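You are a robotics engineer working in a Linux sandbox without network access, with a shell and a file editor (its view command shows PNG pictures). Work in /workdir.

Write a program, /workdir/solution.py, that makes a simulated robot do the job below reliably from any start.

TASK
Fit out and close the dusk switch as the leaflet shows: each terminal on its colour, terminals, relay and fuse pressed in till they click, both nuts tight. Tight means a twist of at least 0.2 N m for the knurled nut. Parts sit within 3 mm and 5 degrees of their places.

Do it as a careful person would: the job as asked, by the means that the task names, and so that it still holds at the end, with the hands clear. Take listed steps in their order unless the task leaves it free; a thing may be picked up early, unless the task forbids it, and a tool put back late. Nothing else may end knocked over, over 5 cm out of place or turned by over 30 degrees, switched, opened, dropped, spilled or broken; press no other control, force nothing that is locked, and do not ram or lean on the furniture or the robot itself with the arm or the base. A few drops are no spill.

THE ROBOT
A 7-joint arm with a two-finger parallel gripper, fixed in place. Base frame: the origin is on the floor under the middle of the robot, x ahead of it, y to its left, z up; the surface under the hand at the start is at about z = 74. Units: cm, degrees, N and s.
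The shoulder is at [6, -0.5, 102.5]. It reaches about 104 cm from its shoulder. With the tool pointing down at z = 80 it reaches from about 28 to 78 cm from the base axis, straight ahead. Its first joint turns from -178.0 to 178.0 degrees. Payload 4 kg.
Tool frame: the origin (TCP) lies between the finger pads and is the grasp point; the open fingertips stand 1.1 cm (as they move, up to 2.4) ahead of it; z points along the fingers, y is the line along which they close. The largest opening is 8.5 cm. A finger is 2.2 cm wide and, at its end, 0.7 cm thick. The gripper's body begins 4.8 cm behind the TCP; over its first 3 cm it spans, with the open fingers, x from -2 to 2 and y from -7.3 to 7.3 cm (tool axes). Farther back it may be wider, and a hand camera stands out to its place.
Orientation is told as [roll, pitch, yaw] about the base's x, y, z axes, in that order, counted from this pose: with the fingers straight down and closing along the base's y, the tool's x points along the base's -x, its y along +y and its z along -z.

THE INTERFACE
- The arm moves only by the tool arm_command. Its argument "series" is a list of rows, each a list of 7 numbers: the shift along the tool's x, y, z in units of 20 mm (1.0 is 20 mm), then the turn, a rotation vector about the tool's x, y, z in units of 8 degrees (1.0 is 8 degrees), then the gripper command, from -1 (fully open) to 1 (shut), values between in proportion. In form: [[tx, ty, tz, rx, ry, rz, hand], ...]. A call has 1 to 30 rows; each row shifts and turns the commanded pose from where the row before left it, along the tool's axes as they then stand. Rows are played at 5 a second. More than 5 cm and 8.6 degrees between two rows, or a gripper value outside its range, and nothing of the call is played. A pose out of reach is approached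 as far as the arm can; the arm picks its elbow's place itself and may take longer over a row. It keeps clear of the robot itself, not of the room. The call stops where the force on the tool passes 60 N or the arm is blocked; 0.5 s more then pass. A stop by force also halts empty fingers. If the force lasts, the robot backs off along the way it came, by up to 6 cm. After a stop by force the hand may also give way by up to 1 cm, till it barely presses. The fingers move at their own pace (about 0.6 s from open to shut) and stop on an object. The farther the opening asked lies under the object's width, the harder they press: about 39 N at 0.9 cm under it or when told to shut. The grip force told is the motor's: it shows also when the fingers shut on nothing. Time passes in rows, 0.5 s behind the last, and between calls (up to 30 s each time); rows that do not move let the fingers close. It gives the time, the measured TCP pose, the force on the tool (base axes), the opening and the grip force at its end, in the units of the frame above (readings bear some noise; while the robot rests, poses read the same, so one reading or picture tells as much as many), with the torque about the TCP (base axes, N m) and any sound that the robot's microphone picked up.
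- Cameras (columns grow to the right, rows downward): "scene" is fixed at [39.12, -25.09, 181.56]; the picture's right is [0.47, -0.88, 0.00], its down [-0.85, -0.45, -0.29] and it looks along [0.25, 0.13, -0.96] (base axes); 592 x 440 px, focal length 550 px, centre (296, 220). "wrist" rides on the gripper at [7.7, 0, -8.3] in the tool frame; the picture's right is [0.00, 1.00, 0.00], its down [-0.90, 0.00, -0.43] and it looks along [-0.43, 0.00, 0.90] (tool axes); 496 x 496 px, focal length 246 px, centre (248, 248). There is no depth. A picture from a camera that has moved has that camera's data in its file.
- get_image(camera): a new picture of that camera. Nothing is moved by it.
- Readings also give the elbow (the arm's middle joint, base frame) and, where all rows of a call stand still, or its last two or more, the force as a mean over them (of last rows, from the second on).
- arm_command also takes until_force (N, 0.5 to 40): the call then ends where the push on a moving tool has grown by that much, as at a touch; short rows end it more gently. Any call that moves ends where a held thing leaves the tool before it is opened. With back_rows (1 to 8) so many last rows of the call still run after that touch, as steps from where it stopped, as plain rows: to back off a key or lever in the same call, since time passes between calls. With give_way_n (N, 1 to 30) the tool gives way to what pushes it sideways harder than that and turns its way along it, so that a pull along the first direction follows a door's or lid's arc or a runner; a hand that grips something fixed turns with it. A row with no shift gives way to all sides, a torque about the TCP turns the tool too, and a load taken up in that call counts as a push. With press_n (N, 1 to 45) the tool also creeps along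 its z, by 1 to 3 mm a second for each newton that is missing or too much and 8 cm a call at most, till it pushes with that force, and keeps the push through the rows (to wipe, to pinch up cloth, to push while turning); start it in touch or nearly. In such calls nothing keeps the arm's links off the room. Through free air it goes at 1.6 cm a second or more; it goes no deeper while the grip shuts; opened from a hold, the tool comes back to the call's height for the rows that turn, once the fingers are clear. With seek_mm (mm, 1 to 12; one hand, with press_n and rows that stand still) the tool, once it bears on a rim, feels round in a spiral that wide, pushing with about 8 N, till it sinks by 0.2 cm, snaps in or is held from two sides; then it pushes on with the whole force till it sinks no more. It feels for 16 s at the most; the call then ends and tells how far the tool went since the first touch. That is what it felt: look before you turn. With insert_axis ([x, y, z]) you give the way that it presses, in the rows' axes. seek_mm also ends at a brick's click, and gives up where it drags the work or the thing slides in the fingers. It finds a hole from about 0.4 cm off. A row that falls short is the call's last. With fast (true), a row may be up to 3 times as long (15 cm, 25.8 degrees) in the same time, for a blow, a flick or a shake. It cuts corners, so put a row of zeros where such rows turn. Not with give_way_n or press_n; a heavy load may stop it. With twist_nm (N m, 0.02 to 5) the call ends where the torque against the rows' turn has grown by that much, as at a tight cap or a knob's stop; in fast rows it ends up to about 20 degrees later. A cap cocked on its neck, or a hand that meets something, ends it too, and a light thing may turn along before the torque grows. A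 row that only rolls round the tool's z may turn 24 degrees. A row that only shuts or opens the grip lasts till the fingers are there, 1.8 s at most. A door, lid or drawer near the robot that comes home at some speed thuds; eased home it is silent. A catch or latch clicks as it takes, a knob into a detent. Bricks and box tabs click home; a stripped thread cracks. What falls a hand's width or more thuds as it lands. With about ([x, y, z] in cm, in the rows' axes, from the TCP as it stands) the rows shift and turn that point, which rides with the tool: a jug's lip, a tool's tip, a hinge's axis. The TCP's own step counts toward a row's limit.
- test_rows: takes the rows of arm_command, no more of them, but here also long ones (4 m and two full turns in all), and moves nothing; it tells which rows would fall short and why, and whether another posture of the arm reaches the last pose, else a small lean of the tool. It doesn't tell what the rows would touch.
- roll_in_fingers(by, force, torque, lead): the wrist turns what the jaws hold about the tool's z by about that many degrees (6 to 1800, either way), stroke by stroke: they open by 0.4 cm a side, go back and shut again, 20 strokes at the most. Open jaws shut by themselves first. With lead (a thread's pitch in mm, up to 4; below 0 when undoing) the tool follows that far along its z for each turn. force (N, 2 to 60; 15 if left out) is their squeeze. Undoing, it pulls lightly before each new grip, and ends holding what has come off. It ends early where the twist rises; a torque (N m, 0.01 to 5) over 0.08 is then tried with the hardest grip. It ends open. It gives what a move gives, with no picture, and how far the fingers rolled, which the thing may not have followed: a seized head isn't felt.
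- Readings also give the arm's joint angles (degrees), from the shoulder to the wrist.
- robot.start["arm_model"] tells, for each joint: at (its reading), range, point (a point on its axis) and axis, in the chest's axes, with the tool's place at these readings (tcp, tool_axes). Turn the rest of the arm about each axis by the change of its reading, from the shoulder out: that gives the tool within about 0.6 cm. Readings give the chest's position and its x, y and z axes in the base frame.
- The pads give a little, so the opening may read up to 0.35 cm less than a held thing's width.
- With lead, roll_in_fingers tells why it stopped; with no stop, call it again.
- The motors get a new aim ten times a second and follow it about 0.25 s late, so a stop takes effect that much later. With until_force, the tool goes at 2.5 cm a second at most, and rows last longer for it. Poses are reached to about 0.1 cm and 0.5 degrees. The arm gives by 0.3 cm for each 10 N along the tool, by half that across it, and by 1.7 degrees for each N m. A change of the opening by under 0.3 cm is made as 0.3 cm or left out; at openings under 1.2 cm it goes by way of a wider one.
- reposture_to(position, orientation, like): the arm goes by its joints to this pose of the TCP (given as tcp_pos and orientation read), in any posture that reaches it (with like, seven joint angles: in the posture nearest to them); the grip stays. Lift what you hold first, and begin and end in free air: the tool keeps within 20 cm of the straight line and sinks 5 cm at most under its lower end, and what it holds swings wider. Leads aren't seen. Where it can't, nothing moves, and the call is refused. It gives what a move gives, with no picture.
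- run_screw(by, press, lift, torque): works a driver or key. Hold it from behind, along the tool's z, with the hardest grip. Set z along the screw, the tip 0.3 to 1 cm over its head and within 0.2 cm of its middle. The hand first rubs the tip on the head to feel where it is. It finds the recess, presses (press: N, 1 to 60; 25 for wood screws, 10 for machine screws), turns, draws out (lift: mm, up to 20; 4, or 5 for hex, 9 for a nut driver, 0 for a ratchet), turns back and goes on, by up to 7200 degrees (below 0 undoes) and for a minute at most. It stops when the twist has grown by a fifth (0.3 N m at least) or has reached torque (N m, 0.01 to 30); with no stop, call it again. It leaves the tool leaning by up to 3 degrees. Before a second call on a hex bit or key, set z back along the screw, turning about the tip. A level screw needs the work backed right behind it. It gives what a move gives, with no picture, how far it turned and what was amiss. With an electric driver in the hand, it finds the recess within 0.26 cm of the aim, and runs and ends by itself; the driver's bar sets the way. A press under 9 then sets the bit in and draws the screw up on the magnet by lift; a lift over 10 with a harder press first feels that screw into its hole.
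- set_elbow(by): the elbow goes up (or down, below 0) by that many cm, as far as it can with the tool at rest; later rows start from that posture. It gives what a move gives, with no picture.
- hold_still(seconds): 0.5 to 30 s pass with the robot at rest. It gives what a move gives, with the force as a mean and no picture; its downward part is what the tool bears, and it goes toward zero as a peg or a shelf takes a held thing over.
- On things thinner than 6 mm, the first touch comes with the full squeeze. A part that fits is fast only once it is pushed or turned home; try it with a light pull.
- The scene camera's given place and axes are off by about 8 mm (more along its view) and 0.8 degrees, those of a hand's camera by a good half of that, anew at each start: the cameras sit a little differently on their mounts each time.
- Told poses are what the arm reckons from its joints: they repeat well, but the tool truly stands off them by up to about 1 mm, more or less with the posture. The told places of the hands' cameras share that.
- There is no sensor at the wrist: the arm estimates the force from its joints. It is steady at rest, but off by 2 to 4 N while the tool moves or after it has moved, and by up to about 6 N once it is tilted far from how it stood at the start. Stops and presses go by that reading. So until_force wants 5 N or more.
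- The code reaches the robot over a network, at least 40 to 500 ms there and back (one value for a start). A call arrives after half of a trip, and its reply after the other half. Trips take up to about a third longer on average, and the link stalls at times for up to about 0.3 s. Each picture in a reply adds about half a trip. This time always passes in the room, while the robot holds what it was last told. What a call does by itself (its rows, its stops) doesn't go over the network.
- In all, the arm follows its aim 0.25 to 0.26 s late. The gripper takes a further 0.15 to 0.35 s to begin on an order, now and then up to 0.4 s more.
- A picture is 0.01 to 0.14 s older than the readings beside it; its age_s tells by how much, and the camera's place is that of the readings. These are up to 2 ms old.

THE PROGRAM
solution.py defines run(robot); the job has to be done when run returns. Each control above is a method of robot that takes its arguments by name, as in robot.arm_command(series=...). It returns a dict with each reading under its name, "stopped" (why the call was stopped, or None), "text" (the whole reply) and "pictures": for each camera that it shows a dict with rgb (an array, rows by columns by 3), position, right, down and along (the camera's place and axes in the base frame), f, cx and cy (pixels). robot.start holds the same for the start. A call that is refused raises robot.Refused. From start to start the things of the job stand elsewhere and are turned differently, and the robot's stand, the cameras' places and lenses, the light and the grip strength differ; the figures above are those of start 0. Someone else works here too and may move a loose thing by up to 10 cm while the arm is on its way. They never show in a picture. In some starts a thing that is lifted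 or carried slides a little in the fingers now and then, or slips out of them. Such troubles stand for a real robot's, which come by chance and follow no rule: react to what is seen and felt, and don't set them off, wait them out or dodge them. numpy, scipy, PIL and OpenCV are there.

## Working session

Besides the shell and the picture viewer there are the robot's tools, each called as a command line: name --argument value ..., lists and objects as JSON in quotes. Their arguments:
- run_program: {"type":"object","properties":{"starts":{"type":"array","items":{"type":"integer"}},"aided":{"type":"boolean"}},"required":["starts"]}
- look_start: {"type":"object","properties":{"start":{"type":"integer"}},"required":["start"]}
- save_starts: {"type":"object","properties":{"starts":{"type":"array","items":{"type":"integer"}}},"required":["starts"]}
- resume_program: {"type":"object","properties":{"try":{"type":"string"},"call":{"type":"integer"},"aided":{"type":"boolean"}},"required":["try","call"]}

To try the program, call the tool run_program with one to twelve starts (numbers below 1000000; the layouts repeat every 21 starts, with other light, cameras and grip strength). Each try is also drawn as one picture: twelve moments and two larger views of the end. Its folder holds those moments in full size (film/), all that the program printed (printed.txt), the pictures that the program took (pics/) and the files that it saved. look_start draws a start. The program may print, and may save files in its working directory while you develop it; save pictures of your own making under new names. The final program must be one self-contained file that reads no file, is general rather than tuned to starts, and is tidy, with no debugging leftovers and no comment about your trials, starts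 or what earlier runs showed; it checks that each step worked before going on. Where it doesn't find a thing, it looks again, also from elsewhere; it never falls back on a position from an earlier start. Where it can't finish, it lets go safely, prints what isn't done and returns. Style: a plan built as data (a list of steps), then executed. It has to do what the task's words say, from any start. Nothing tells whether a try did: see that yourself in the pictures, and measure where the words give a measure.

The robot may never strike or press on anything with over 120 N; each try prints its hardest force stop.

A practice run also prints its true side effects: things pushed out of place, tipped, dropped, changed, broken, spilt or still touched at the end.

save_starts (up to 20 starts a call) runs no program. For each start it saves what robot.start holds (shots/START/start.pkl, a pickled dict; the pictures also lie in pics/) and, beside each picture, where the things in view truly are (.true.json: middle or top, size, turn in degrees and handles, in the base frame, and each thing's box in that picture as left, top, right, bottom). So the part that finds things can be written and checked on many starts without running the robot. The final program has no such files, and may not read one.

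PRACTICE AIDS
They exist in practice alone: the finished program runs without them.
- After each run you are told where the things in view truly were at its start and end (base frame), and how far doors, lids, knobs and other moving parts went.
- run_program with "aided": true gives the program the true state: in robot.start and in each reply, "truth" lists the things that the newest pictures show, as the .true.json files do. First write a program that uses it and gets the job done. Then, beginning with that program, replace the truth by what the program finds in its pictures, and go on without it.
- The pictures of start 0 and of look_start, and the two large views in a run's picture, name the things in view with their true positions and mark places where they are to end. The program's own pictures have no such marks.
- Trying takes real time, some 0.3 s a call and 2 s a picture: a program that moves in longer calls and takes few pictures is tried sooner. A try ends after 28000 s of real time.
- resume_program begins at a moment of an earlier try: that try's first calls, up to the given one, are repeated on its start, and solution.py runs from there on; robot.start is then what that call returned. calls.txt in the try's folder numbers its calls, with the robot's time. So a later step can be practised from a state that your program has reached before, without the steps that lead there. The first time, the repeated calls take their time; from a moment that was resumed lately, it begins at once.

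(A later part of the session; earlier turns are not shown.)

```bash
cd /workdir; cat src/00_head.py src/a_geom.py src/b_shapes.py src/b_zkinds.py
```

```text
"""Fits out and closes the dusk switch: terminals, relay, fuse, grommets, lid and nuts, in the leaflet's order."""
import contextlib
import functools
import itertools
from dataclasses import dataclass
from operator import itemgetter

import cv2
import numpy as np
from scipy import ndimage
from scipy.spatial import ConvexHull
from scipy.spatial.transform import Rotation
# ----------------------------------------------------------------------------- geometry
X, Y, Z = np.eye(3)
TABLE = 74.0


def unit(v):
    return np.asarray(v, float) / np.linalg.norm(v)


def pose(R=None, t=(0, 0, 0)):
    T = np.eye(4)
    if R is not None:
        T[:3, :3] = R
    T[:3, 3] = t
    return T


def shift(*t):
    return pose(None, np.ravel(t))


def turn(axis, degrees):
    return pose(Rotation.from_rotvec(np.asarray(axis) * np.radians(degrees)).as_matrix())


def flat_pose(x, y, z, yaw):
    return shift(x, y, z) @ turn(Z, yaw)


def inv(T):
    return pose(T[:3, :3].T, -T[:3, :3].T @ T[:3, 3])


def apply(T, points):
    return np.asarray(points, float) @ T[:3, :3].T + T[:3, 3]


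def nudge(T, d):
    """T shifted by d[:3] and turned about its own origin by the rotation vector d[3:] (outer axes)."""
    return pose(Rotation.from_rotvec(d[3:]).as_matrix() @ T[:3, :3], T[:3, 3] + d[:3])


def gap(A, B):
    """Distance (cm) and angle (degrees) between two poses."""
    cosine = (np.trace(A[:3, :3].T @ B[:3, :3]) - 1) / 2
    return np.linalg.norm(A[:3, 3] - B[:3, 3]), np.degrees(np.arccos(np.clip(cosine, -1, 1)))


def heading(v):
    return np.degrees(np.arctan2(v[1], v[0]))


def lean(T):
    """Degrees between a pose's z axis and the vertical."""
    return np.degrees(np.arccos(np.clip(T[2, 2], -1, 1)))


def is_level(T):
    """Whether one of a pose's axes stands upright."""
    return np.abs(T[2, :3]).max() > np.cos(np.radians(0.5))


def turn_onto(T, direction):
    """T turned about its origin by the least angle that lays one of its axes along the direction."""
    along = direction @ T[:3, :3]
    nearest = np.abs(along).argmax()
    rotation = Rotation.align_vectors([direction], [np.sign(along[nearest]) * T[:3, nearest]])[0]
    return pose(rotation.as_matrix() @ T[:3, :3], T[:3, 3])


def box(x0, x1, y0, y1, z0, z1):
    lo, hi = np.sort([[x0, y0, z0], [x1, y1, z1]], axis=0)
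    return np.r_[(lo + hi) / 2, (hi - lo) / 2, 0]


def block(x, y, wx, wy, z0, z1):
    return box(x - wx / 2, x + wx / 2, y - wy / 2, y + wy / 2, z0, z1)


def rod(x, y, radius, z0, z1):
    return np.r_[x, y, (z0 + z1) / 2, radius, radius, (z1 - z0) / 2, 1]


def loop(points):
    points = np.asarray(points, float)
    return np.stack([points, np.roll(points, -1, 0)], 1)


def rectangle(x, y, wx, wy, z):
    return loop([(x + i * wx / 2, y + j * wy / 2, z) for i, j in ((-1, -1), (1, -1), (1, 1), (-1, 1))])


def circle(x, y, radius, z):
    a = np.linspace(0, 2 * np.pi, 24, endpoint=False)
    return loop(np.c_[x + radius * np.cos(a), y + radius * np.sin(a), np.full(24, z)])


def outline(solid):
    """The edges of a box or the two rims of a rod."""
    x, y, z, hx, hy, hz, is_rod = solid
    if is_rod:
        return np.r_[circle(x, y, hx, z - hz), circle(x, y, hx, z + hz)]
    low, high = (rectangle(x, y, 2 * hx, 2 * hy, z + s * hz) for s in (-1, 1))
    return np.r_[low, high, np.stack([low[:, 0], high[:, 0]], 1)]


def prism(*profiles):
    """The edges of a body that is given by level cuts, each a list of its corners."""
    rings = [np.array(profile, float) for profile in profiles]
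    return np.concatenate([loop(ring) for ring in rings] + [np.stack(pair, 1) for pair in zip(rings, rings[1:])])


class Shape:
    """A rigid thing: boxes and upright rods that fill it, and the edges that a camera can see on it."""

    def __init__(self, solids, edges=None, marks=(), spacing=0.15):
        self.solids = np.array(solids)
        self.spacing = spacing
        self.edges = np.concatenate([*(map(outline, self.solids) if edges is None else edges), *marks])
        along = self.edges[:, 1] - self.edges[:, 0]
        lengths = np.linalg.norm(along, axis=1)
        counts = np.maximum(1, np.round(lengths / spacing - 1)).astype(int)
        self.owner = np.repeat(np.arange(len(counts)), counts)
        self.part = np.concatenate([np.arange(1, n + 1) / (n + 1) for n in counts])
        self.points = self.edges[self.owner, 0] + self.part[:, None] * along[self.owner]
        self.tangents = (along / lengths[:, None])[self.owner]
        self.corners = np.unique(np.concatenate([outline(s)[:, 0] for s in self.solids]), axis=0)
        self.probes = np.r_[self.points, self.corners]
        self.low, self.high = self.corners.min(0), self.corners.max(0)
        self.middle, self.radius = (self.low + self.high) / 2, np.linalg.norm(self.high - self.low) / 2

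    def hides(self, eye, points, shrink=0.02):
        """Which points lie behind the shape as seen from the eye (all in the shape's frame)."""
        start = (eye - self.solids[:, :3])[None]
        ray = (points - eye)[:, None] + 1e-9
        half = self.solids[None, :, 3:6] - shrink
        a, b = (-half - start) / ray, (half - start) / ray
        near, far = np.minimum(a, b).max(2), np.maximum(a, b).min(2)
        qa = (ray[..., :2] ** 2).sum(2)
        qb = (ray[..., :2] * start[..., :2]).sum(2)
        root = np.sqrt(np.maximum(qb ** 2 - qa * ((start[..., :2] ** 2).sum(2) - half[..., 0] ** 2), 0))
        is_rod = self.solids[:, 6] > 0
        near = np.where(is_rod, np.maximum(near, (-qb - root) / qa), near)
        far = np.where(is_rod, np.minimum(far, (-qb + root) / qa), far)
        return ((near < far) & (near < 1) & (far > 0)).any(1)

    def distance(self, points):
        """Distance of points from the shape, negative inside."""
        d = np.abs(points[:, None] - self.solids[None, :, :3])
        is_rod = self.solids[:, 6] > 0
        d[:, is_rod, 0] = np.hypot(d[:, is_rod, 0], d[:, is_rod, 1])
        d[:, is_rod, 1] = -1e3
        d -= self.solids[None, :, 3:6]
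        return (np.linalg.norm(np.maximum(d, 0), axis=2) + np.minimum(d.max(2), 0)).min(1)

    def nearest(self, points, enough):
        """The least distance of the points from the shape, counted up to enough."""
        near = points[(np.abs(points - self.middle) < self.high - self.middle + enough).all(1)]
        return self.distance(near).min(initial=enough) if len(near) else enough

    def seen_from(self, eye):
        """Points and tangents of the edges in sight, with the contours of rods."""
        points, tangents = [self.points], [self.tangents]
        for x, y, z, r, _, hz, _ in self.solids[self.solids[:, 6] > 0]:
            away = np.hypot(eye[0] - x, eye[1] - y)
            heights = z + np.arange(self.spacing - hz, hz - self.spacing / 2, self.spacing)
            for side in (-1, 1) if away > 2 * r else ():
                a = np.arctan2(eye[1] - y, eye[0] - x) + side * np.arccos(r / away)
                points.append(np.outer(heights, Z) + [x + r * np.cos(a), y + r * np.sin(a), 0])
                tangents.append(np.tile(Z, (len(heights), 1)))
        points, tangents = np.concatenate(points), np.concatenate(tangents)
        keep = ~self.hides(eye, points)
        return points[keep], tangents[keep]
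# ----------------------------------------------------------------------------- the things of the job
BAYS_X = (-0.4, -2.1, -3.8)
STUD_Y, STUD_TOP = 5.6, 8.1
FLOOR, BAY_TOP, SOCKET_TOP, NOTCH_FOOT, WALL_TOP = 1.6, 2.5, 2.8, 2.4, 4.0
RELAY_XY, FUSE_XY, NOTCH_X = (3.0, 1.5), (3.0, -2.2), 6.8
BOARD_TOP, POCKET_TOP = 0.87, 2.0
FUSE_POCKET = shift(4.5, 5, POCKET_TOP + 1.08)


def case_shape():
    solids = [block(0, 0, 17, 13.6, 0, 0.95), block(0, 0, 14, 9, 0, FLOOR),
              block(*RELAY_XY, 3.24, 2.64, 0, SOCKET_TOP), block(*FUSE_XY, 3.24, 1.44, 0, SOCKET_TOP)]
    edges = [rectangle(0, 0, 17.03, 13.58, 0.95), rectangle(BAYS_X[1], 0, 5.24, 3.25, BAY_TOP),
             rectangle(*RELAY_XY, 3.25, 2.64, SOCKET_TOP), rectangle(*FUSE_XY, 3.24, 1.44, SOCKET_TOP),
             rectangle(RELAY_XY[0], RELAY_XY[1] + 0.6, 0.55, 0.15, SOCKET_TOP)]
    for x in BAYS_X:
        edges += [rectangle(x, 0, 1.2, 2.6, BAY_TOP), rectangle(x, 0, 1.2, 5.58, FLOOR + 0.01)]
    for s in (-1, 1):
        rim = [(-7, 4.5), (7, 4.5), (7, 0.8), (6.6, 0.8), (6.6, 4.1), (-6.6, 4.1), (-6.6, 0.8), (-7, 0.8)]
        solids += [block(0, 4.3 * s, 14, 0.4, 0, WALL_TOP), block(NOTCH_X * s, 0, 0.4, 9, 0, NOTCH_FOOT),
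                   block(NOTCH_X * s, 2.65, 0.4, 3.7, 0, WALL_TOP), block(NOTCH_X * s, -2.65, 0.4, 3.7, 0, WALL_TOP),
                   rod(0, STUD_Y * s, 0.72, 0, 5.92), rod(0, STUD_Y * s, 0.25, 5.92, STUD_TOP),
                   block(BAYS_X[1], 1.47 * s, 5.2, 0.26, 0, BAY_TOP),
                   block(BAYS_X[1] + 2.47 * s, 0, 0.26, 3.2, 0, BAY_TOP),
                   block(BAYS_X[1] + 0.85 * s, 0, 0.42, 3.2, 0, BAY_TOP)]
        edges += [loop([(x, y * s, WALL_TOP) for x, y in rim]), rectangle(NOTCH_X * s, 0, 0.4, 1.6, NOTCH_FOOT),
                  circle(0, STUD_Y * s, 0.72, 5.92),
                  rectangle(RELAY_XY[0] + 0.7 * s, RELAY_XY[1] - 0.3, 0.15, 0.55, SOCKET_TOP),
                  rectangle(FUSE_XY[0] + 0.8 * s, FUSE_XY[1], 0.85, 0.15, SOCKET_TOP)]
    return Shape(solids, edges, spacing=0.25)


def lid_shape():
    body, collar = block(0, 0, 14, 9, 0, 2.8), rod(0, 0, 1.6, 2.8, 4.4)
    ears = [rod(0, s * STUD_Y, 1.15, 1.95, 2.75) for s in (-1, 1)]
    rims = [circle(0, s * STUD_Y, r, 2.75) for s in (-1, 1) for r in (1.15, 0.34)]
    return Shape([body, collar, *ears, rod(0, 0, 0.9, 4.4, 5.4)], [outline(body), outline(collar), *rims], spacing=0.25)


def board_shape(pockets):
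    solids = [block(0, 0, 22, 28, 0, BOARD_TOP)]
    edges = [rectangle(0, 0, 22, 28, BOARD_TOP)]
    for x, y, top, (wide, long), (hole_wide, hole_long) in pockets:
        for s in (-1, 1):
            solids += [box(x + s * hole_wide / 2, x + s * wide / 2, y - long / 2, y + long / 2, 0, top),
                       box(x - wide / 2, x + wide / 2, y + s * hole_long / 2, y + s * long / 2, 0, top)]
        edges += [outline(block(x, y, wide, long, BOARD_TOP, top)), rectangle(x, y, hole_wide, hole_long, top)]
    return Shape(solids, edges, spacing=0.3)


def chamfered(x, wx, wy, half, inset, rise):
    """The solids and edges of a block whose foot is chamfered."""
    cuts = [rectangle(x, 0, wx - 2 * i, wy - 2 * i, z)[:, 0] for i, z in ((0, half), (0, rise - half), (inset, -half))]
    return [block(x, 0, wx, wy, rise - half, half), block(x, 0, wx - 2 * inset, wy - 2 * inset, -half, 0)], prism(*cuts)


def terminal_shape():
    solids, edges = chamfered(0, 1.2, 2.6, 1.5, 0.155, 0.165)
    return Shape(solids, [edges], [circle(0, y, 0.36, 1.5) for y in (-0.7, 0.7)])


def grommet_shape():
    waist = [(0.25, 0.77), (0.25, 1.2), (0.65, 1.2), (0.65, -1.2), (0.25, -1.2), (0.25, -0.77)]
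    solids = [block(0, 0, 0.5, 1.54, -0.55, 0.98)]
    edges = [loop([(s * x, s * y, 0.98) for s in (1, -1) for x, y in waist]), np.delete(outline(solids[0]), range(4, 8), 0)]
    for s in (-1, 1):
        flange, flange_edges = chamfered(0.45 * s, 0.4, 2.4, 0.98, 0.1, 0.2)
        solids += flange
        edges += [flange_edges[4:], *(circle(0, 0.1, r, 0.66 * s)[..., [2, 0, 1]] for r in (0.28, 0.51))]
    return Shape(solids, edges)


CASE = case_shape()
LID = lid_shape()
CLOSING_BOARD = board_shape([])
ELECTRICS_BOARD = board_shape([(x, -6, 1.7, (2.92, 4.32), (1.35, 2.75)) for x in (-6, 0, 6)] +
                              [(-4, 5, POCKET_TOP, (3.3, 3.1), (1.75, 1.55)),
                               (*FUSE_POCKET[:2, 3], POCKET_TOP, (4.1, 1.82), (2.52, 0.22))])
LEAFLET = Shape([box(-21, 21, 0, 12, 0, 30.4)], [loop([(-21, 0, 0), (21, 0, 0), (21, 0, 30.4), (-21, 0, 30.4)])], spacing=0.5)
TERMINAL = terminal_shape()
RELAY = Shape([block(0, 0, 2.56, 2.16, -1.38, 1.38), block(0, 0.6, 0.54, 0.16, -2.38, -1.38),
               *(block(x, -0.3, 0.16, 0.54, -2.38, -1.38) for x in (-0.7, 0.7))],
              marks=[loop([(0, 1.02, 1.39), (-0.62, 0.03, 1.39), (0.62, 0.03, 1.39)])])
FUSE = Shape([block(0, 0, 2.86, 0.85, -1.08, 1.08), *(block(x, 0, 0.83, 0.1, -2.1, -1.08) for x in (-0.8, 0.8))])
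GROMMET = grommet_shape()
NUT = Shape([rod(0, 0, 1.32, -0.5, 0.5), rod(0, 0, 0.73, -1.0, -0.5)], marks=[circle(0, 0, 0.34, z) for z in (0.5, -1.0)])


def fingertip(opening):
    """How far the fingertips stand ahead of the TCP."""
    return np.sqrt(5.75 ** 2 - (opening / 2 - 0.55) ** 2) - 3.3


def finger_solids(opening):
    tip, h = fingertip(opening), opening / 2
    return [box(-wide, wide, s * (h + inner), s * (h + outer), tip - back, tip - front) for s in (-1, 1)
            for wide, inner, outer, front, back in
            ((1.1, 0, 0.72, 0, 3.75), (0.8, 0.7, 1.35, 0.9, 3.75), (1.4, 0.1, 2.6, 3.75, 5.8))]


@functools.cache
def hand_shape(opening):
    """The hand, its camera and the wrist in the tool frame; all but the fingers with some room to spare."""
    tip = fingertip(opening)
    return Shape(finger_solids(opening) + [
        block(0, 0, 4.2, opening + 7.4, tip - 7.5, tip - 4.4), block(0, 0, 4.6, 14.8, -9.5, -4.6),
        rod(0, 0, 4.6, -14, -7.6), rod(0, 0, 5.2, -36, -14), box(4, 10.6, -2.8, 2.8, -13, -6.9),
        box(0, 8.5, -5.2, 5.2, -20, -13)], spacing=0.5)
# ----------------------------------------------------------------------------- the loose parts and how to hold them
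@dataclass
class Grasps:
    """Ways to hold a part: tool poses in its frame, the widths held, and how firm each hold is (0 to 1)."""
    tools: np.ndarray
    widths: np.ndarray
    firmness: np.ndarray


@dataclass(eq=False)
class Kind:
    """A sort of loose part. Its z points up when it is fitted.

    body is its main solid, twins are the turns that leave it the same, and handles are pairs of opposite faces,
    each as a frame whose y is the line to close along and the half sizes of the block between them. sides are the
    axes that can point up as it is laid on the table, and entry is how deep it goes into its seat.
    """
    shape: Shape
    body: np.ndarray
    twins: list
    handles: list
    sides: list
    entry: float

    def skin(self):
        """Points spread evenly over the body, and their normals scaled by the area each stands for."""
        corners = outline(self.body)[:, 0]
        hull = ConvexHull(corners)
        triangles = corners[hull.simplices]
        areas = np.linalg.norm(np.cross(triangles[:, 1] - triangles[:, 0], triangles[:, 2] - triangles[:, 0]), axis=1)
        count, rng = 260, np.random.default_rng(0)
        which = np.searchsorted(np.cumsum(areas), (np.arange(count) + 0.5) / count * areas.sum())
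        points = np.einsum('nk,nkj->nj', rng.dirichlet(np.ones(3), count), triangles[which])
        return points, hull.equations[which, :3] * hull.area / count

    def same(self, A, B, distance, angle):
        """Whether two poses of the part differ by less than so much, its symmetries allowed for."""
        if len(self.twins) > 2:
            return gap(A, B)[0] < distance and lean(inv(A) @ B) < angle
        return any(np.less(gap(A @ twin, B), (distance, angle)).all() for twin in self.twins)

    def grasps(self):
        found = []
        for frame, half in self.handles:
            narrow = bool(half[0] < 0.2)
            face = np.array(list(itertools.product(np.linspace(-0.9, 0.9, 10), [0], np.linspace(-0.9, 0.9, 10)))) * half
            full = min(1, 2.2 * 1.9 / (4 * half[0] * half[2]))
            for flip, angle in itertools.product((0, 180), range(0, 360, 15 if narrow else 5)):
                aim = turn(Z, flip) @ turn(Y, angle)
                across, _, along = (face @ aim[:3, :3]).T
                sides = (0, -0.3, 0.3, -0.6, 0.6) if not narrow else (0, -0.7, 0.7) if angle % 90 else (0,)
                for side, depth in itertools.product(sides, along.min() + np.r_[[0.5] * narrow, np.arange(0.6, 2.7, 0.15)]):
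                    covered = (np.abs(across - side) < 1.1) & (along < depth)
                    if covered.mean() > 0.25 * full and depth < along.max() + 0.4:
                        askew = np.linalg.norm(face[covered].mean(0))
                        found.append((frame @ aim @ shift(side, 0, depth - fingertip(2 * half[1])), 2 * half[1],
                                      min(1, covered.mean() / full) - 0.1 * askew - 0.1 * abs(side)))
        tools, widths, firmness = map(np.array, zip(*found))
        free = np.ones(len(tools), bool)
        for x, side in itertools.product((-1.1, 1.1), (-1, 1)):
            corner = np.c_[np.full(len(tools), x), side * (widths / 2 + 0.3), fingertip(widths), np.ones(len(tools))]
            free &= self.shape.distance(np.einsum('nij,nj->ni', tools, corner)[:, :3]) > 0.15
        return Grasps(tools[free], widths[free], firmness[free])


def flat_handles(body, *axes):
    frames = {'x': turn(Z, 90), 'y': np.eye(4), 'z': turn(X, 90)}
    return [(frames[axis], np.abs(body[3:6] @ frames[axis][:3, :3])) for axis in axes]


def round_handles(solid):
    return [(shift(solid[:3]) @ turn(Z, angle), np.array([0.15, solid[3], solid[5]])) for angle in range(0, 180, 15)]


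def block_kind(shape, body, twins, axes, sides, entry):
    return Kind(shape, body, twins, flat_handles(body, *axes), sides, entry)


HALF_TURNS = [np.eye(4), turn(Z, 180)]
TERMINAL_KIND = block_kind(TERMINAL, block(0, 0, 1.2, 2.6, -1.5, 1.5), HALF_TURNS, 'xyz', [X, -X, Y, -Y], 0.9)
RELAY_KIND = block_kind(RELAY, RELAY.solids[0], [np.eye(4)], 'xy', [X, -X, Y, -Y], 1.0)
FUSE_KIND = block_kind(FUSE, FUSE.solids[0], HALF_TURNS, 'xy', [Y, -Y], 1.02)
GROMMET_KIND = block_kind(GROMMET, block(0, 0, 1.3, 2.4, -0.98, 0.98), HALF_TURNS, 'xyz', [X, -X, Y, -Y], 2.03)
NUT_KIND = Kind(NUT, NUT.solids[0], [turn(Z, angle) for angle in range(0, 360, 15)], round_handles(NUT.solids[0]),
                [apply(turn(Z, angle) @ turn(Y, tilt), Z) for tilt in (55, 105) for angle in range(0, 360, 30)], 1.35)
LID_KIND = Kind(LID, LID.solids[0], HALF_TURNS, round_handles(LID.solids[1]), [], 2.15)


@dataclass(eq=False)
class Part:
    name: str
    kind: Kind
    colour: str


PARTS = {part.name: part for part in [
    *(Part(f'{colour} terminal', TERMINAL_KIND, colour) for colour in ('yellow', 'black', 'red')),
    Part('relay', RELAY_KIND, 'blue'), Part('fuse', FUSE_KIND, 'green'), Part('lid', LID_KIND, 'pale'),
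    *(Part(f'{which} grommet', GROMMET_KIND, 'black') for which in ('first', 'second')),
    *(Part(f'{which} nut', NUT_KIND, 'yellow') for which in ('first', 'second'))]}
```

```bash
cd /workdir; cat src/d_arm.py
```

```text
# ----------------------------------------------------------------------------- the arm
DOWN = turn(Y, 180)
CAMERA_IN_TOOL = shift(7.69, 0, -8.29) @ turn(Y, -25.47) @ turn(Z, 90)
WIDE_OPEN = 8.5
OUTWARD_GIVE = 0.009
ROCKING = np.array([0, 0, 0, -0.15, 0, 0.15, 0.15, 0, -0.15, 0])


class Trouble(Exception):
    """A step didn't work out; it may be tried again."""


class NoWay(Trouble):
    """The arm has no free way to a pose; nothing was moved."""


def spin(axes, angles):
    """Rotation matrices about one axis by many angles (radians)."""
    return Rotation.from_rotvec(np.multiply.outer(angles, axes)).as_matrix()


class Kinematics:
    """The arm's joints, from the model that the robot tells."""

    def __init__(self, start, world):
        self.world = world
        model = start['arm_model']
        chest = pose(np.array(start['chest axes']).T, start['chest position'])
        self.zero = np.array(model['at'])
        self.limits = np.array(model['range'])
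        self.limits[0] = -112, 112
        self.points = apply(chest, model['point'])
        self.axes = np.array([unit(chest[:3, :3] @ axis) for axis in model['axis']])
        self.tool = chest @ pose(Rotation.from_matrix(np.array(model['tool_axes']).T).as_matrix(), model['tcp'])
        self.shoulder = np.r_[self.points[0, :2], self.points[1, 2]]
        self.upper, self.fore, self.hand = 42.08, 31.43, 30.95

    def forward(self, q):
        """Tool poses, joint points and joint axes for rows of joint angles."""
        T = np.tile(np.eye(4), (len(q), 1, 1))
        points, axes = [], []
        for point, axis, angles in zip(self.points, self.axes, np.radians(q - self.zero).T):
            points.append(T[:, :3, :3] @ point + T[:, :3, 3])
            axes.append(T[:, :3, :3] @ axis)
            step = np.tile(np.eye(4), (len(q), 1, 1))
            step[:, :3, :3] = spin(axis, angles)
            step[:, :3, 3] = point - step[:, :3, :3] @ point
            T = T @ step
        return T @ self.tool, np.stack(points, 1), np.stack(axes, 1)

    def room(self, q):
        """How many degrees each row of joint angles is from the nearest limit."""
        return np.minimum(q - self.limits[:, 0], self.limits[:, 1] - q).min(1)

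    def postures(self, T):
        """Elbow-up postures for a tool pose, one for each swing of the elbow, and how awkward each is."""
        swing = np.radians(np.arange(-60, 61, 10))
        span = T[:3, 3] - self.hand * T[:3, 2] - self.shoulder
        far = np.linalg.norm(span)
        bend = (far ** 2 - self.upper ** 2 - self.fore ** 2) / (2 * self.upper * self.fore)
        if not -0.75 < bend < np.cos(np.radians(16)):
            return np.zeros((len(swing), 7)), np.full(len(swing), np.inf)
        ahead = span / far
        up = unit(Z - ahead[2] * ahead)
        along = (self.upper ** 2 - self.fore ** 2 + far ** 2) / (2 * far)
        elbow = ahead * along + np.sqrt(self.upper ** 2 - along ** 2) * (
            np.outer(np.cos(swing), up) + np.outer(np.sin(swing), np.cross(ahead, up)))
        R, q = np.tile(np.eye(3), (len(swing), 1, 1)), []
        for sense, link in ((1, elbow), (-1, span - elbow), (-1, T[:3, 2])):
            d = np.einsum('nji,nj->ni', R, np.broadcast_to(link, elbow.shape))
            about, off = np.arctan2(d[:, 1], d[:, 0]), np.arctan2(np.hypot(d[:, 0], d[:, 1]), d[:, 2])
            R = R @ spin(Z, about) @ spin(Y, off)
            q += [sense * about, off]
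        d = R.transpose(0, 2, 1) @ T[:3, 0]
        q = np.degrees(np.stack(q + [-np.arctan2(-d[:, 1], -d[:, 0])], 1))
        room = self.room(q)
        cost = swing ** 2 + np.exp((12 - room) / 6) + np.exp((18 - q[:, 5]) / 6) + np.exp((bend - 0.95) / 0.04)
        cost += 0.5 * np.radians(q[:, 2]) ** 2 + 0.2 * np.radians(q[:, 4]) ** 2
        elbow += self.shoulder
        off_walls = np.minimum(self.world.off_walls(elbow), self.world.off_walls(self.shoulder + span))
        return q, np.where((room > 7) & (elbow[:, 2] > TABLE + 25) & (off_walls > 9), cost, np.inf)

    def effort(self, *poses):
        """How awkward it is to pass these poses in one posture; infinite where that can't be done."""
        return self.passage(poses)[1].min()

    def passage(self, poses):
        q, cost = self.postures(poses[0])
        for T in poses[1:]:
            other, other_cost = self.postures(T)
            cost = np.where(np.abs(other - q).max(1) < 75, np.maximum(cost, other_cost), np.inf)
        return q, cost

    def exact(self, q, T):
        """The joint angles near q that put the tool at T."""
        for _ in range(5):
            (now,), (points,), (axes,) = self.forward(q[None])
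            error = np.r_[(T[:3, 3] - now[:3, 3]) / 30, Rotation.from_matrix(T[:3, :3] @ now[:3, :3].T).as_rotvec()]
            J = np.r_[np.cross(axes, now[:3, 3] - points).T / 30, axes.T]
            q = q + np.degrees(J.T @ np.linalg.solve(J @ J.T + 1e-4 * np.eye(6), error))
        return q


class World:
    """Where the things stand, as far as they have been seen, and the seats of the parts that are fitted."""

    def __init__(self):
        self.things = {}
        self.fitted = {}
        self.middle = None

    def put(self, name, shape, T, views=()):
        self.things[name] = Thing(name, shape, T, tuple(views))

    def move(self, name, T):
        """Gives a thing a new pose; what is fitted to the case goes with it."""
        self.things[name].pose = T
        for part, seat in self.fitted.items():
            self.things[part].pose = self.things['case'].pose @ seat

    def mark_fitted(self, part, seat):
        self.fitted[part.name] = seat
        self.put(part.name, part.kind.shape, self.things['case'].pose @ seat)

    def missing(self):
        return [part for part in PARTS.values() if part.name not in self.things]

    def loose(self):
        return [thing for thing in self.others(*self.fitted) if thing.name in PARTS]

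    def others(self, *names):
        return [thing for name, thing in self.things.items() if name not in names]

    def off_walls(self, points):
        """How far points are from what may stand behind and beside the table, in whose middle the case is."""
        if self.middle is None:
            return np.full(points.shape[:-1], np.inf)
        off = points - self.middle
        return np.minimum(36 - off[..., 0], 65 - np.abs(off[..., 1]))

    def at_work(self, points):
        """Which points are on the part of the table where things of the job can be."""
        off = points - self.middle
        in_reach = np.linalg.norm(points[..., :2], axis=-1) < 98
        return in_reach & (points[..., 0] > 25) & (off[..., 0] < 26) & (np.abs(off[..., 1]) < 54)

    def over_case(self, point):
        return bool((np.abs(apply(inv(self.things['case'].pose), point))[:2] < (8, 7)).all())

    def ground(self, point):
        """The height of the table or board under a point."""
        boards = [thing for thing in self.others() if thing.name.endswith('board')]
        return TABLE + BOARD_TOP * any((np.abs(apply(inv(b.pose), point)) < b.shape.high)[:2].all() for b in boards)

    def clearance(self, shape, T, ignore=(), enough=3.0):
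        """The least distance of a shape from the table, the walls and the things, counted up to enough."""
        things, back = self.others(*ignore), inv(T)
        corners = apply(T, shape.corners)
        least = min(enough, corners[:, 2].min() - TABLE, self.off_walls(corners).min())
        middles = np.reshape([apply(back @ thing.pose, thing.shape.middle) for thing in things], (-1, 3))
        for thing, away in zip(things, shape.distance(middles)):
            if least > -enough / 3 and away - thing.shape.radius < least:
                between = back @ thing.pose
                least = thing.shape.nearest(apply(inv(between), shape.probes), least)
                least = shape.nearest(apply(between, thing.shape.corners), least)
        return least


class Arm:
    """Moves the tool and keeps the newest readings."""

    def __init__(self, robot, world):
        self.robot, self.world = robot, world
        self.kinematics = Kinematics(robot.start, world)
        self.camera = Camera()
        self.reading = robot.start
        self.asked = WIDE_OPEN
        self.load = None
        self.heard = ''
        self.bumps = 0

    @property
    def tool(self):
        R = Rotation.from_euler('xyz', self.reading['orientation'], degrees=True).as_matrix()
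        return pose(R, self.reading['tcp_pos']) @ DOWN

    @property
    def opening(self):
        return self.reading['gripper_width']

    @property
    def clicked(self):
        """Whether something has snapped home, and not come out again, since the sounds were last forgotten."""
        return self.heard.rfind('snap') > self.heard.rfind('pop')

    @property
    def joints(self):
        return np.array(self.reading['joint angles'])

    def call(self, control, **arguments):
        try:
            self.reading = getattr(self.robot, control)(**arguments)
        except self.robot.Refused as refusal:
            raise NoWay(f'{control} was refused: {refusal}') from refusal
        self.heard += str(self.reading.get('heard', ''))
        self.bumps += 'passed its limit' in str(self.reading['stopped'])
        return self.reading

    def play(self, rows, **options):
        """Plays rows of six numbers (cm and degrees in the tool's axes) with the present grip."""
        grip = float(np.clip(1 - 2 * self.asked / WIDE_OPEN, -1, 1))
        series = [[float(v) for v in np.asarray(row) / (2, 2, 2, 8, 8, 8)] + [grip] for row in rows]
        return self.call('arm_command', series=series, **options)

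    def rest(self, rows=2, **options):
        return self.play(np.zeros((rows, 6)), **options)

    def grip(self, opening):
        self.asked = float(np.clip(opening, 0, WIDE_OPEN))
        return self.rest(4)

    def line(self, T, step=2.5, **options):
        """Goes straight to a pose by steps of at most that many cm; tells whether it went without a stop."""
        now = self.tool
        distance, angle = gap(now, T)
        count = int(np.clip(np.ceil(max(distance / step, angle / 5)), 1, 30))
        twist = Rotation.from_matrix(now[:3, :3].T @ T[:3, :3]).as_rotvec() / count
        stride = now[:3, :3].T @ (T[:3, 3] - now[:3, 3]) / count
        rows = [np.r_[Rotation.from_rotvec(-k * twist).apply(stride), np.degrees(twist)] for k in range(count)]
        return not self.play(rows, **options)['stopped']

    def settle(self, T, tolerance=0.06, step=2.5):
        """Goes straight to a pose in free air and corrects what the joints' friction leaves over."""
        for _ in range(4):
            if not self.line(T, step):
                raise Trouble(f"the arm stopped on its way: {self.reading['stopped']}")
            distance, angle = gap(self.tool, T)
            if distance < tolerance and angle < 0.5:
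                break
        if distance > 0.3 or angle > 1.5:
            raise Trouble('the arm fell short of a pose')

    def rise(self, height):
        self.line(shift(height * Z) @ self.tool, 1.0)

    def push(self, forces, is_home):
        """Presses along the tool with one force after another till the thing is home; tells whether it is.

        Under load the arm gives outward, which tips the thing and jams it. So each stage steers back over the
        point of the first touch, and the later ones rock about it.
        """
        touch, outward = self.tool[:3, 3], unit(self.tool[:3, 3] * (1, 1, 0)) @ self.tool[:3, :2]
        rows, steered, borne = np.zeros((len(ROCKING), 6)), np.zeros(6), 0
        for force in forces:
            if not is_home():
                rows[:, :2] = np.outer(ROCKING * (borne > 0), outward)
                rows[0, :2] += apply(inv(self.tool), touch)[:2] - OUTWARD_GIVE * (force - borne) * outward
                self.play(rows, press_n=force)
                steered, borne = steered + rows.sum(0), force
        if borne:
            self.play(np.outer([1 / 3, 1 / 3, 1 / 3, 0, 0], -steered), press_n=2)
        return is_home()

    def clearance(self, T, opening=None, ignore=(), enough=3.0):
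        """The room around the hand, and around what it holds, at a tool pose."""
        hand = hand_shape(round(self.opening if opening is None else opening, 1))
        room = self.world.clearance(hand, T, ignore, enough)
        if self.load:
            room = self.world.clearance(self.load.shape, T @ self.load.pose, ignore, room)
        return room

    def sweep_is_clear(self, q0, q1):
        """Whether the even turn of all joints from one posture to another passes through free air."""
        count = int(np.abs(q1 - q0).max() / 6) + 4
        tools = self.kinematics.forward(np.linspace(q0, q1, count))[0]
        path = tools[:, :3, 3]
        if np.linalg.norm(path - np.linspace(path[0], path[-1], count), axis=1).max() > 16:
            return False
        if path[:, 2].min() < min(path[0, 2], path[-1, 2]) - 4:
            return False
        room = min(2.5, 0.8 * self.clearance(tools[0]), 0.8 * self.clearance(tools[-1]))
        return room > 0.4 and all(self.clearance(T, enough=room) >= room for T in tools[1:-1])

    def low_routes(self, q):
        """Chains of postures from the present one to q that keep the tool on the straight way, or a little over it."""
        kinematics = self.kinematics
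        postures = np.linspace(self.joints, q, int(np.abs(q - self.joints).max() / 40) + 2)
        tools = kinematics.forward(postures)[0]
        tools[:, :3, 3] = np.linspace(tools[0, :3, 3], tools[-1, :3, 3], len(tools))
        for rise, first, last in itertools.product((0, 3, 6, 10), (1, 0), (-1, None)):
            chain = np.reshape([kinematics.exact(posture, shift(rise * Z) @ T)
                                for posture, T in zip(postures[first:last], tools[first:last])], (-1, 7))
            if (kinematics.room(chain) > 5).all() and (chain[:, 5] > 10).all():
                yield [*chain, q]

    def high_routes(self, q):
        """Chains of postures from the present one to q, the shortest first."""
        ends = []
        for posture in (self.joints, q):
            T = self.kinematics.forward(posture[None])[0][0]
            raised = [shift(0, 0, up) @ shift(-inward * unit(T[:3, 3] * (1, 1, 0))) @ T
                      for up, inward in ((7, 2), (14, 8))]
            ends.append([[]] + [[self.kinematics.exact(posture, R)] for R in raised if self.kinematics.effort(R) < np.inf])
        homes = [np.array([np.clip((self.joints[0] + q[0]) / 2, -30, 30), 15, 0, 88, 0, 77, roll])
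                 for roll in ((self.joints[6] + q[6]) / 2, 0)]
        for middle in ([], homes[:1], homes[1:]):
            for first, last in itertools.product(*ends):
                yield first + middle + last + [q]

    def travel(self, T, *onward):
        """Goes through free air to T, in a posture that also suits the poses that are to follow; a load is kept low."""
        postures, costs = self.kinematics.passage((T, *onward))
        costs = costs + np.abs(postures - self.joints).max(1) / 400
        goals = [self.kinematics.exact(postures[k], T) for k in np.argsort(costs)[:min(3, np.isfinite(costs).sum())]]
        for routes, goal in itertools.product([self.low_routes] * bool(self.load) + [self.high_routes], goals):
            for route in routes(goal):
                if all(self.sweep_is_clear(a, b) for a, b in zip([self.joints] + route, route)):
                    with contextlib.suppress(NoWay):
                        for q in route:
                            self.reposture(q)
                        return
        raise NoWay('there is no free way for the arm')

    def go_home(self):
        """Goes to a posture high over the front of the table."""
        q = np.array([np.clip(heading(self.tool[:3, 3]), -30, 30), 15, 0, 88, 0, 77, self.joints[6]])
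        self.reposture(q)

    def reposture(self, q):
        """Turns the joints to a posture; a long way that the robot refuses is gone in halves."""
        T = self.kinematics.forward(q[None])[0][0]
        angles = Rotation.from_matrix((T @ DOWN)[:3, :3]).as_euler('xyz', degrees=True)
        try:
            self.call('reposture_to', position=T[:3, 3].tolist(), orientation=angles.tolist(), like=q.tolist())
        except NoWay:
            if np.abs(q - self.joints).max() < 60:
                raise
            self.reposture((q + self.joints) / 2)
            self.reposture(q)
        if self.reading['stopped'] or gap(self.tool, T)[0] > 1.5:
            raise Trouble(f"the arm didn't arrive: {self.reading['stopped']}")

    def picture(self):
        self.rest(1)
        picture = self.robot.get_image(camera='wrist')['pictures']['wrist']
        return View(picture, self.camera, self.tool, self.opening)

    def view_poses(self, point, bearing, slant, distance, rolls):
        """Tool poses from which the camera sees a point, slanted from the vertical towards a bearing."""
        towards = apply(turn(Z, bearing) @ turn(Y, slant), Z)
        eye = shift(point + distance * towards) @ turn(apply(turn(Z, bearing), Y), slant)
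        aims = ((4, 0), (20, 0), (16, 22), (16, -22)) if distance < 30 else ((20, 0),)
        for roll, (pitch, side) in itertools.product(rolls, aims):
            yield eye @ turn(Z, roll) @ DOWN @ turn(Z, 90) @ turn(X, -pitch) @ turn(Y, side) @ inv(CAMERA_IN_TOOL)

    def look(self, point, bearing, slant, distance, rolls=range(0, 360, 20)):
        """A picture of a point from about that side, or None where the arm can't get there."""
        for slant, distance in ((slant, distance), (slant, distance + 3), (0.6 * slant, distance + 5)):
            options = []
            for T in self.view_poses(np.asarray(point, float), bearing, slant, distance, rolls):
                cost = self.kinematics.effort(T) + gap(self.tool, T)[1] / 60 + (lean(T @ DOWN) / 30) ** 2
                options += [(cost, T)] if cost < np.inf else []
            for _, T in sorted(options, key=lambda option: option[0])[:25]:
                if self.clearance(T) > 2:
                    with contextlib.suppress(NoWay):
                        self.travel(T)
                        return self.picture()
        return None
```

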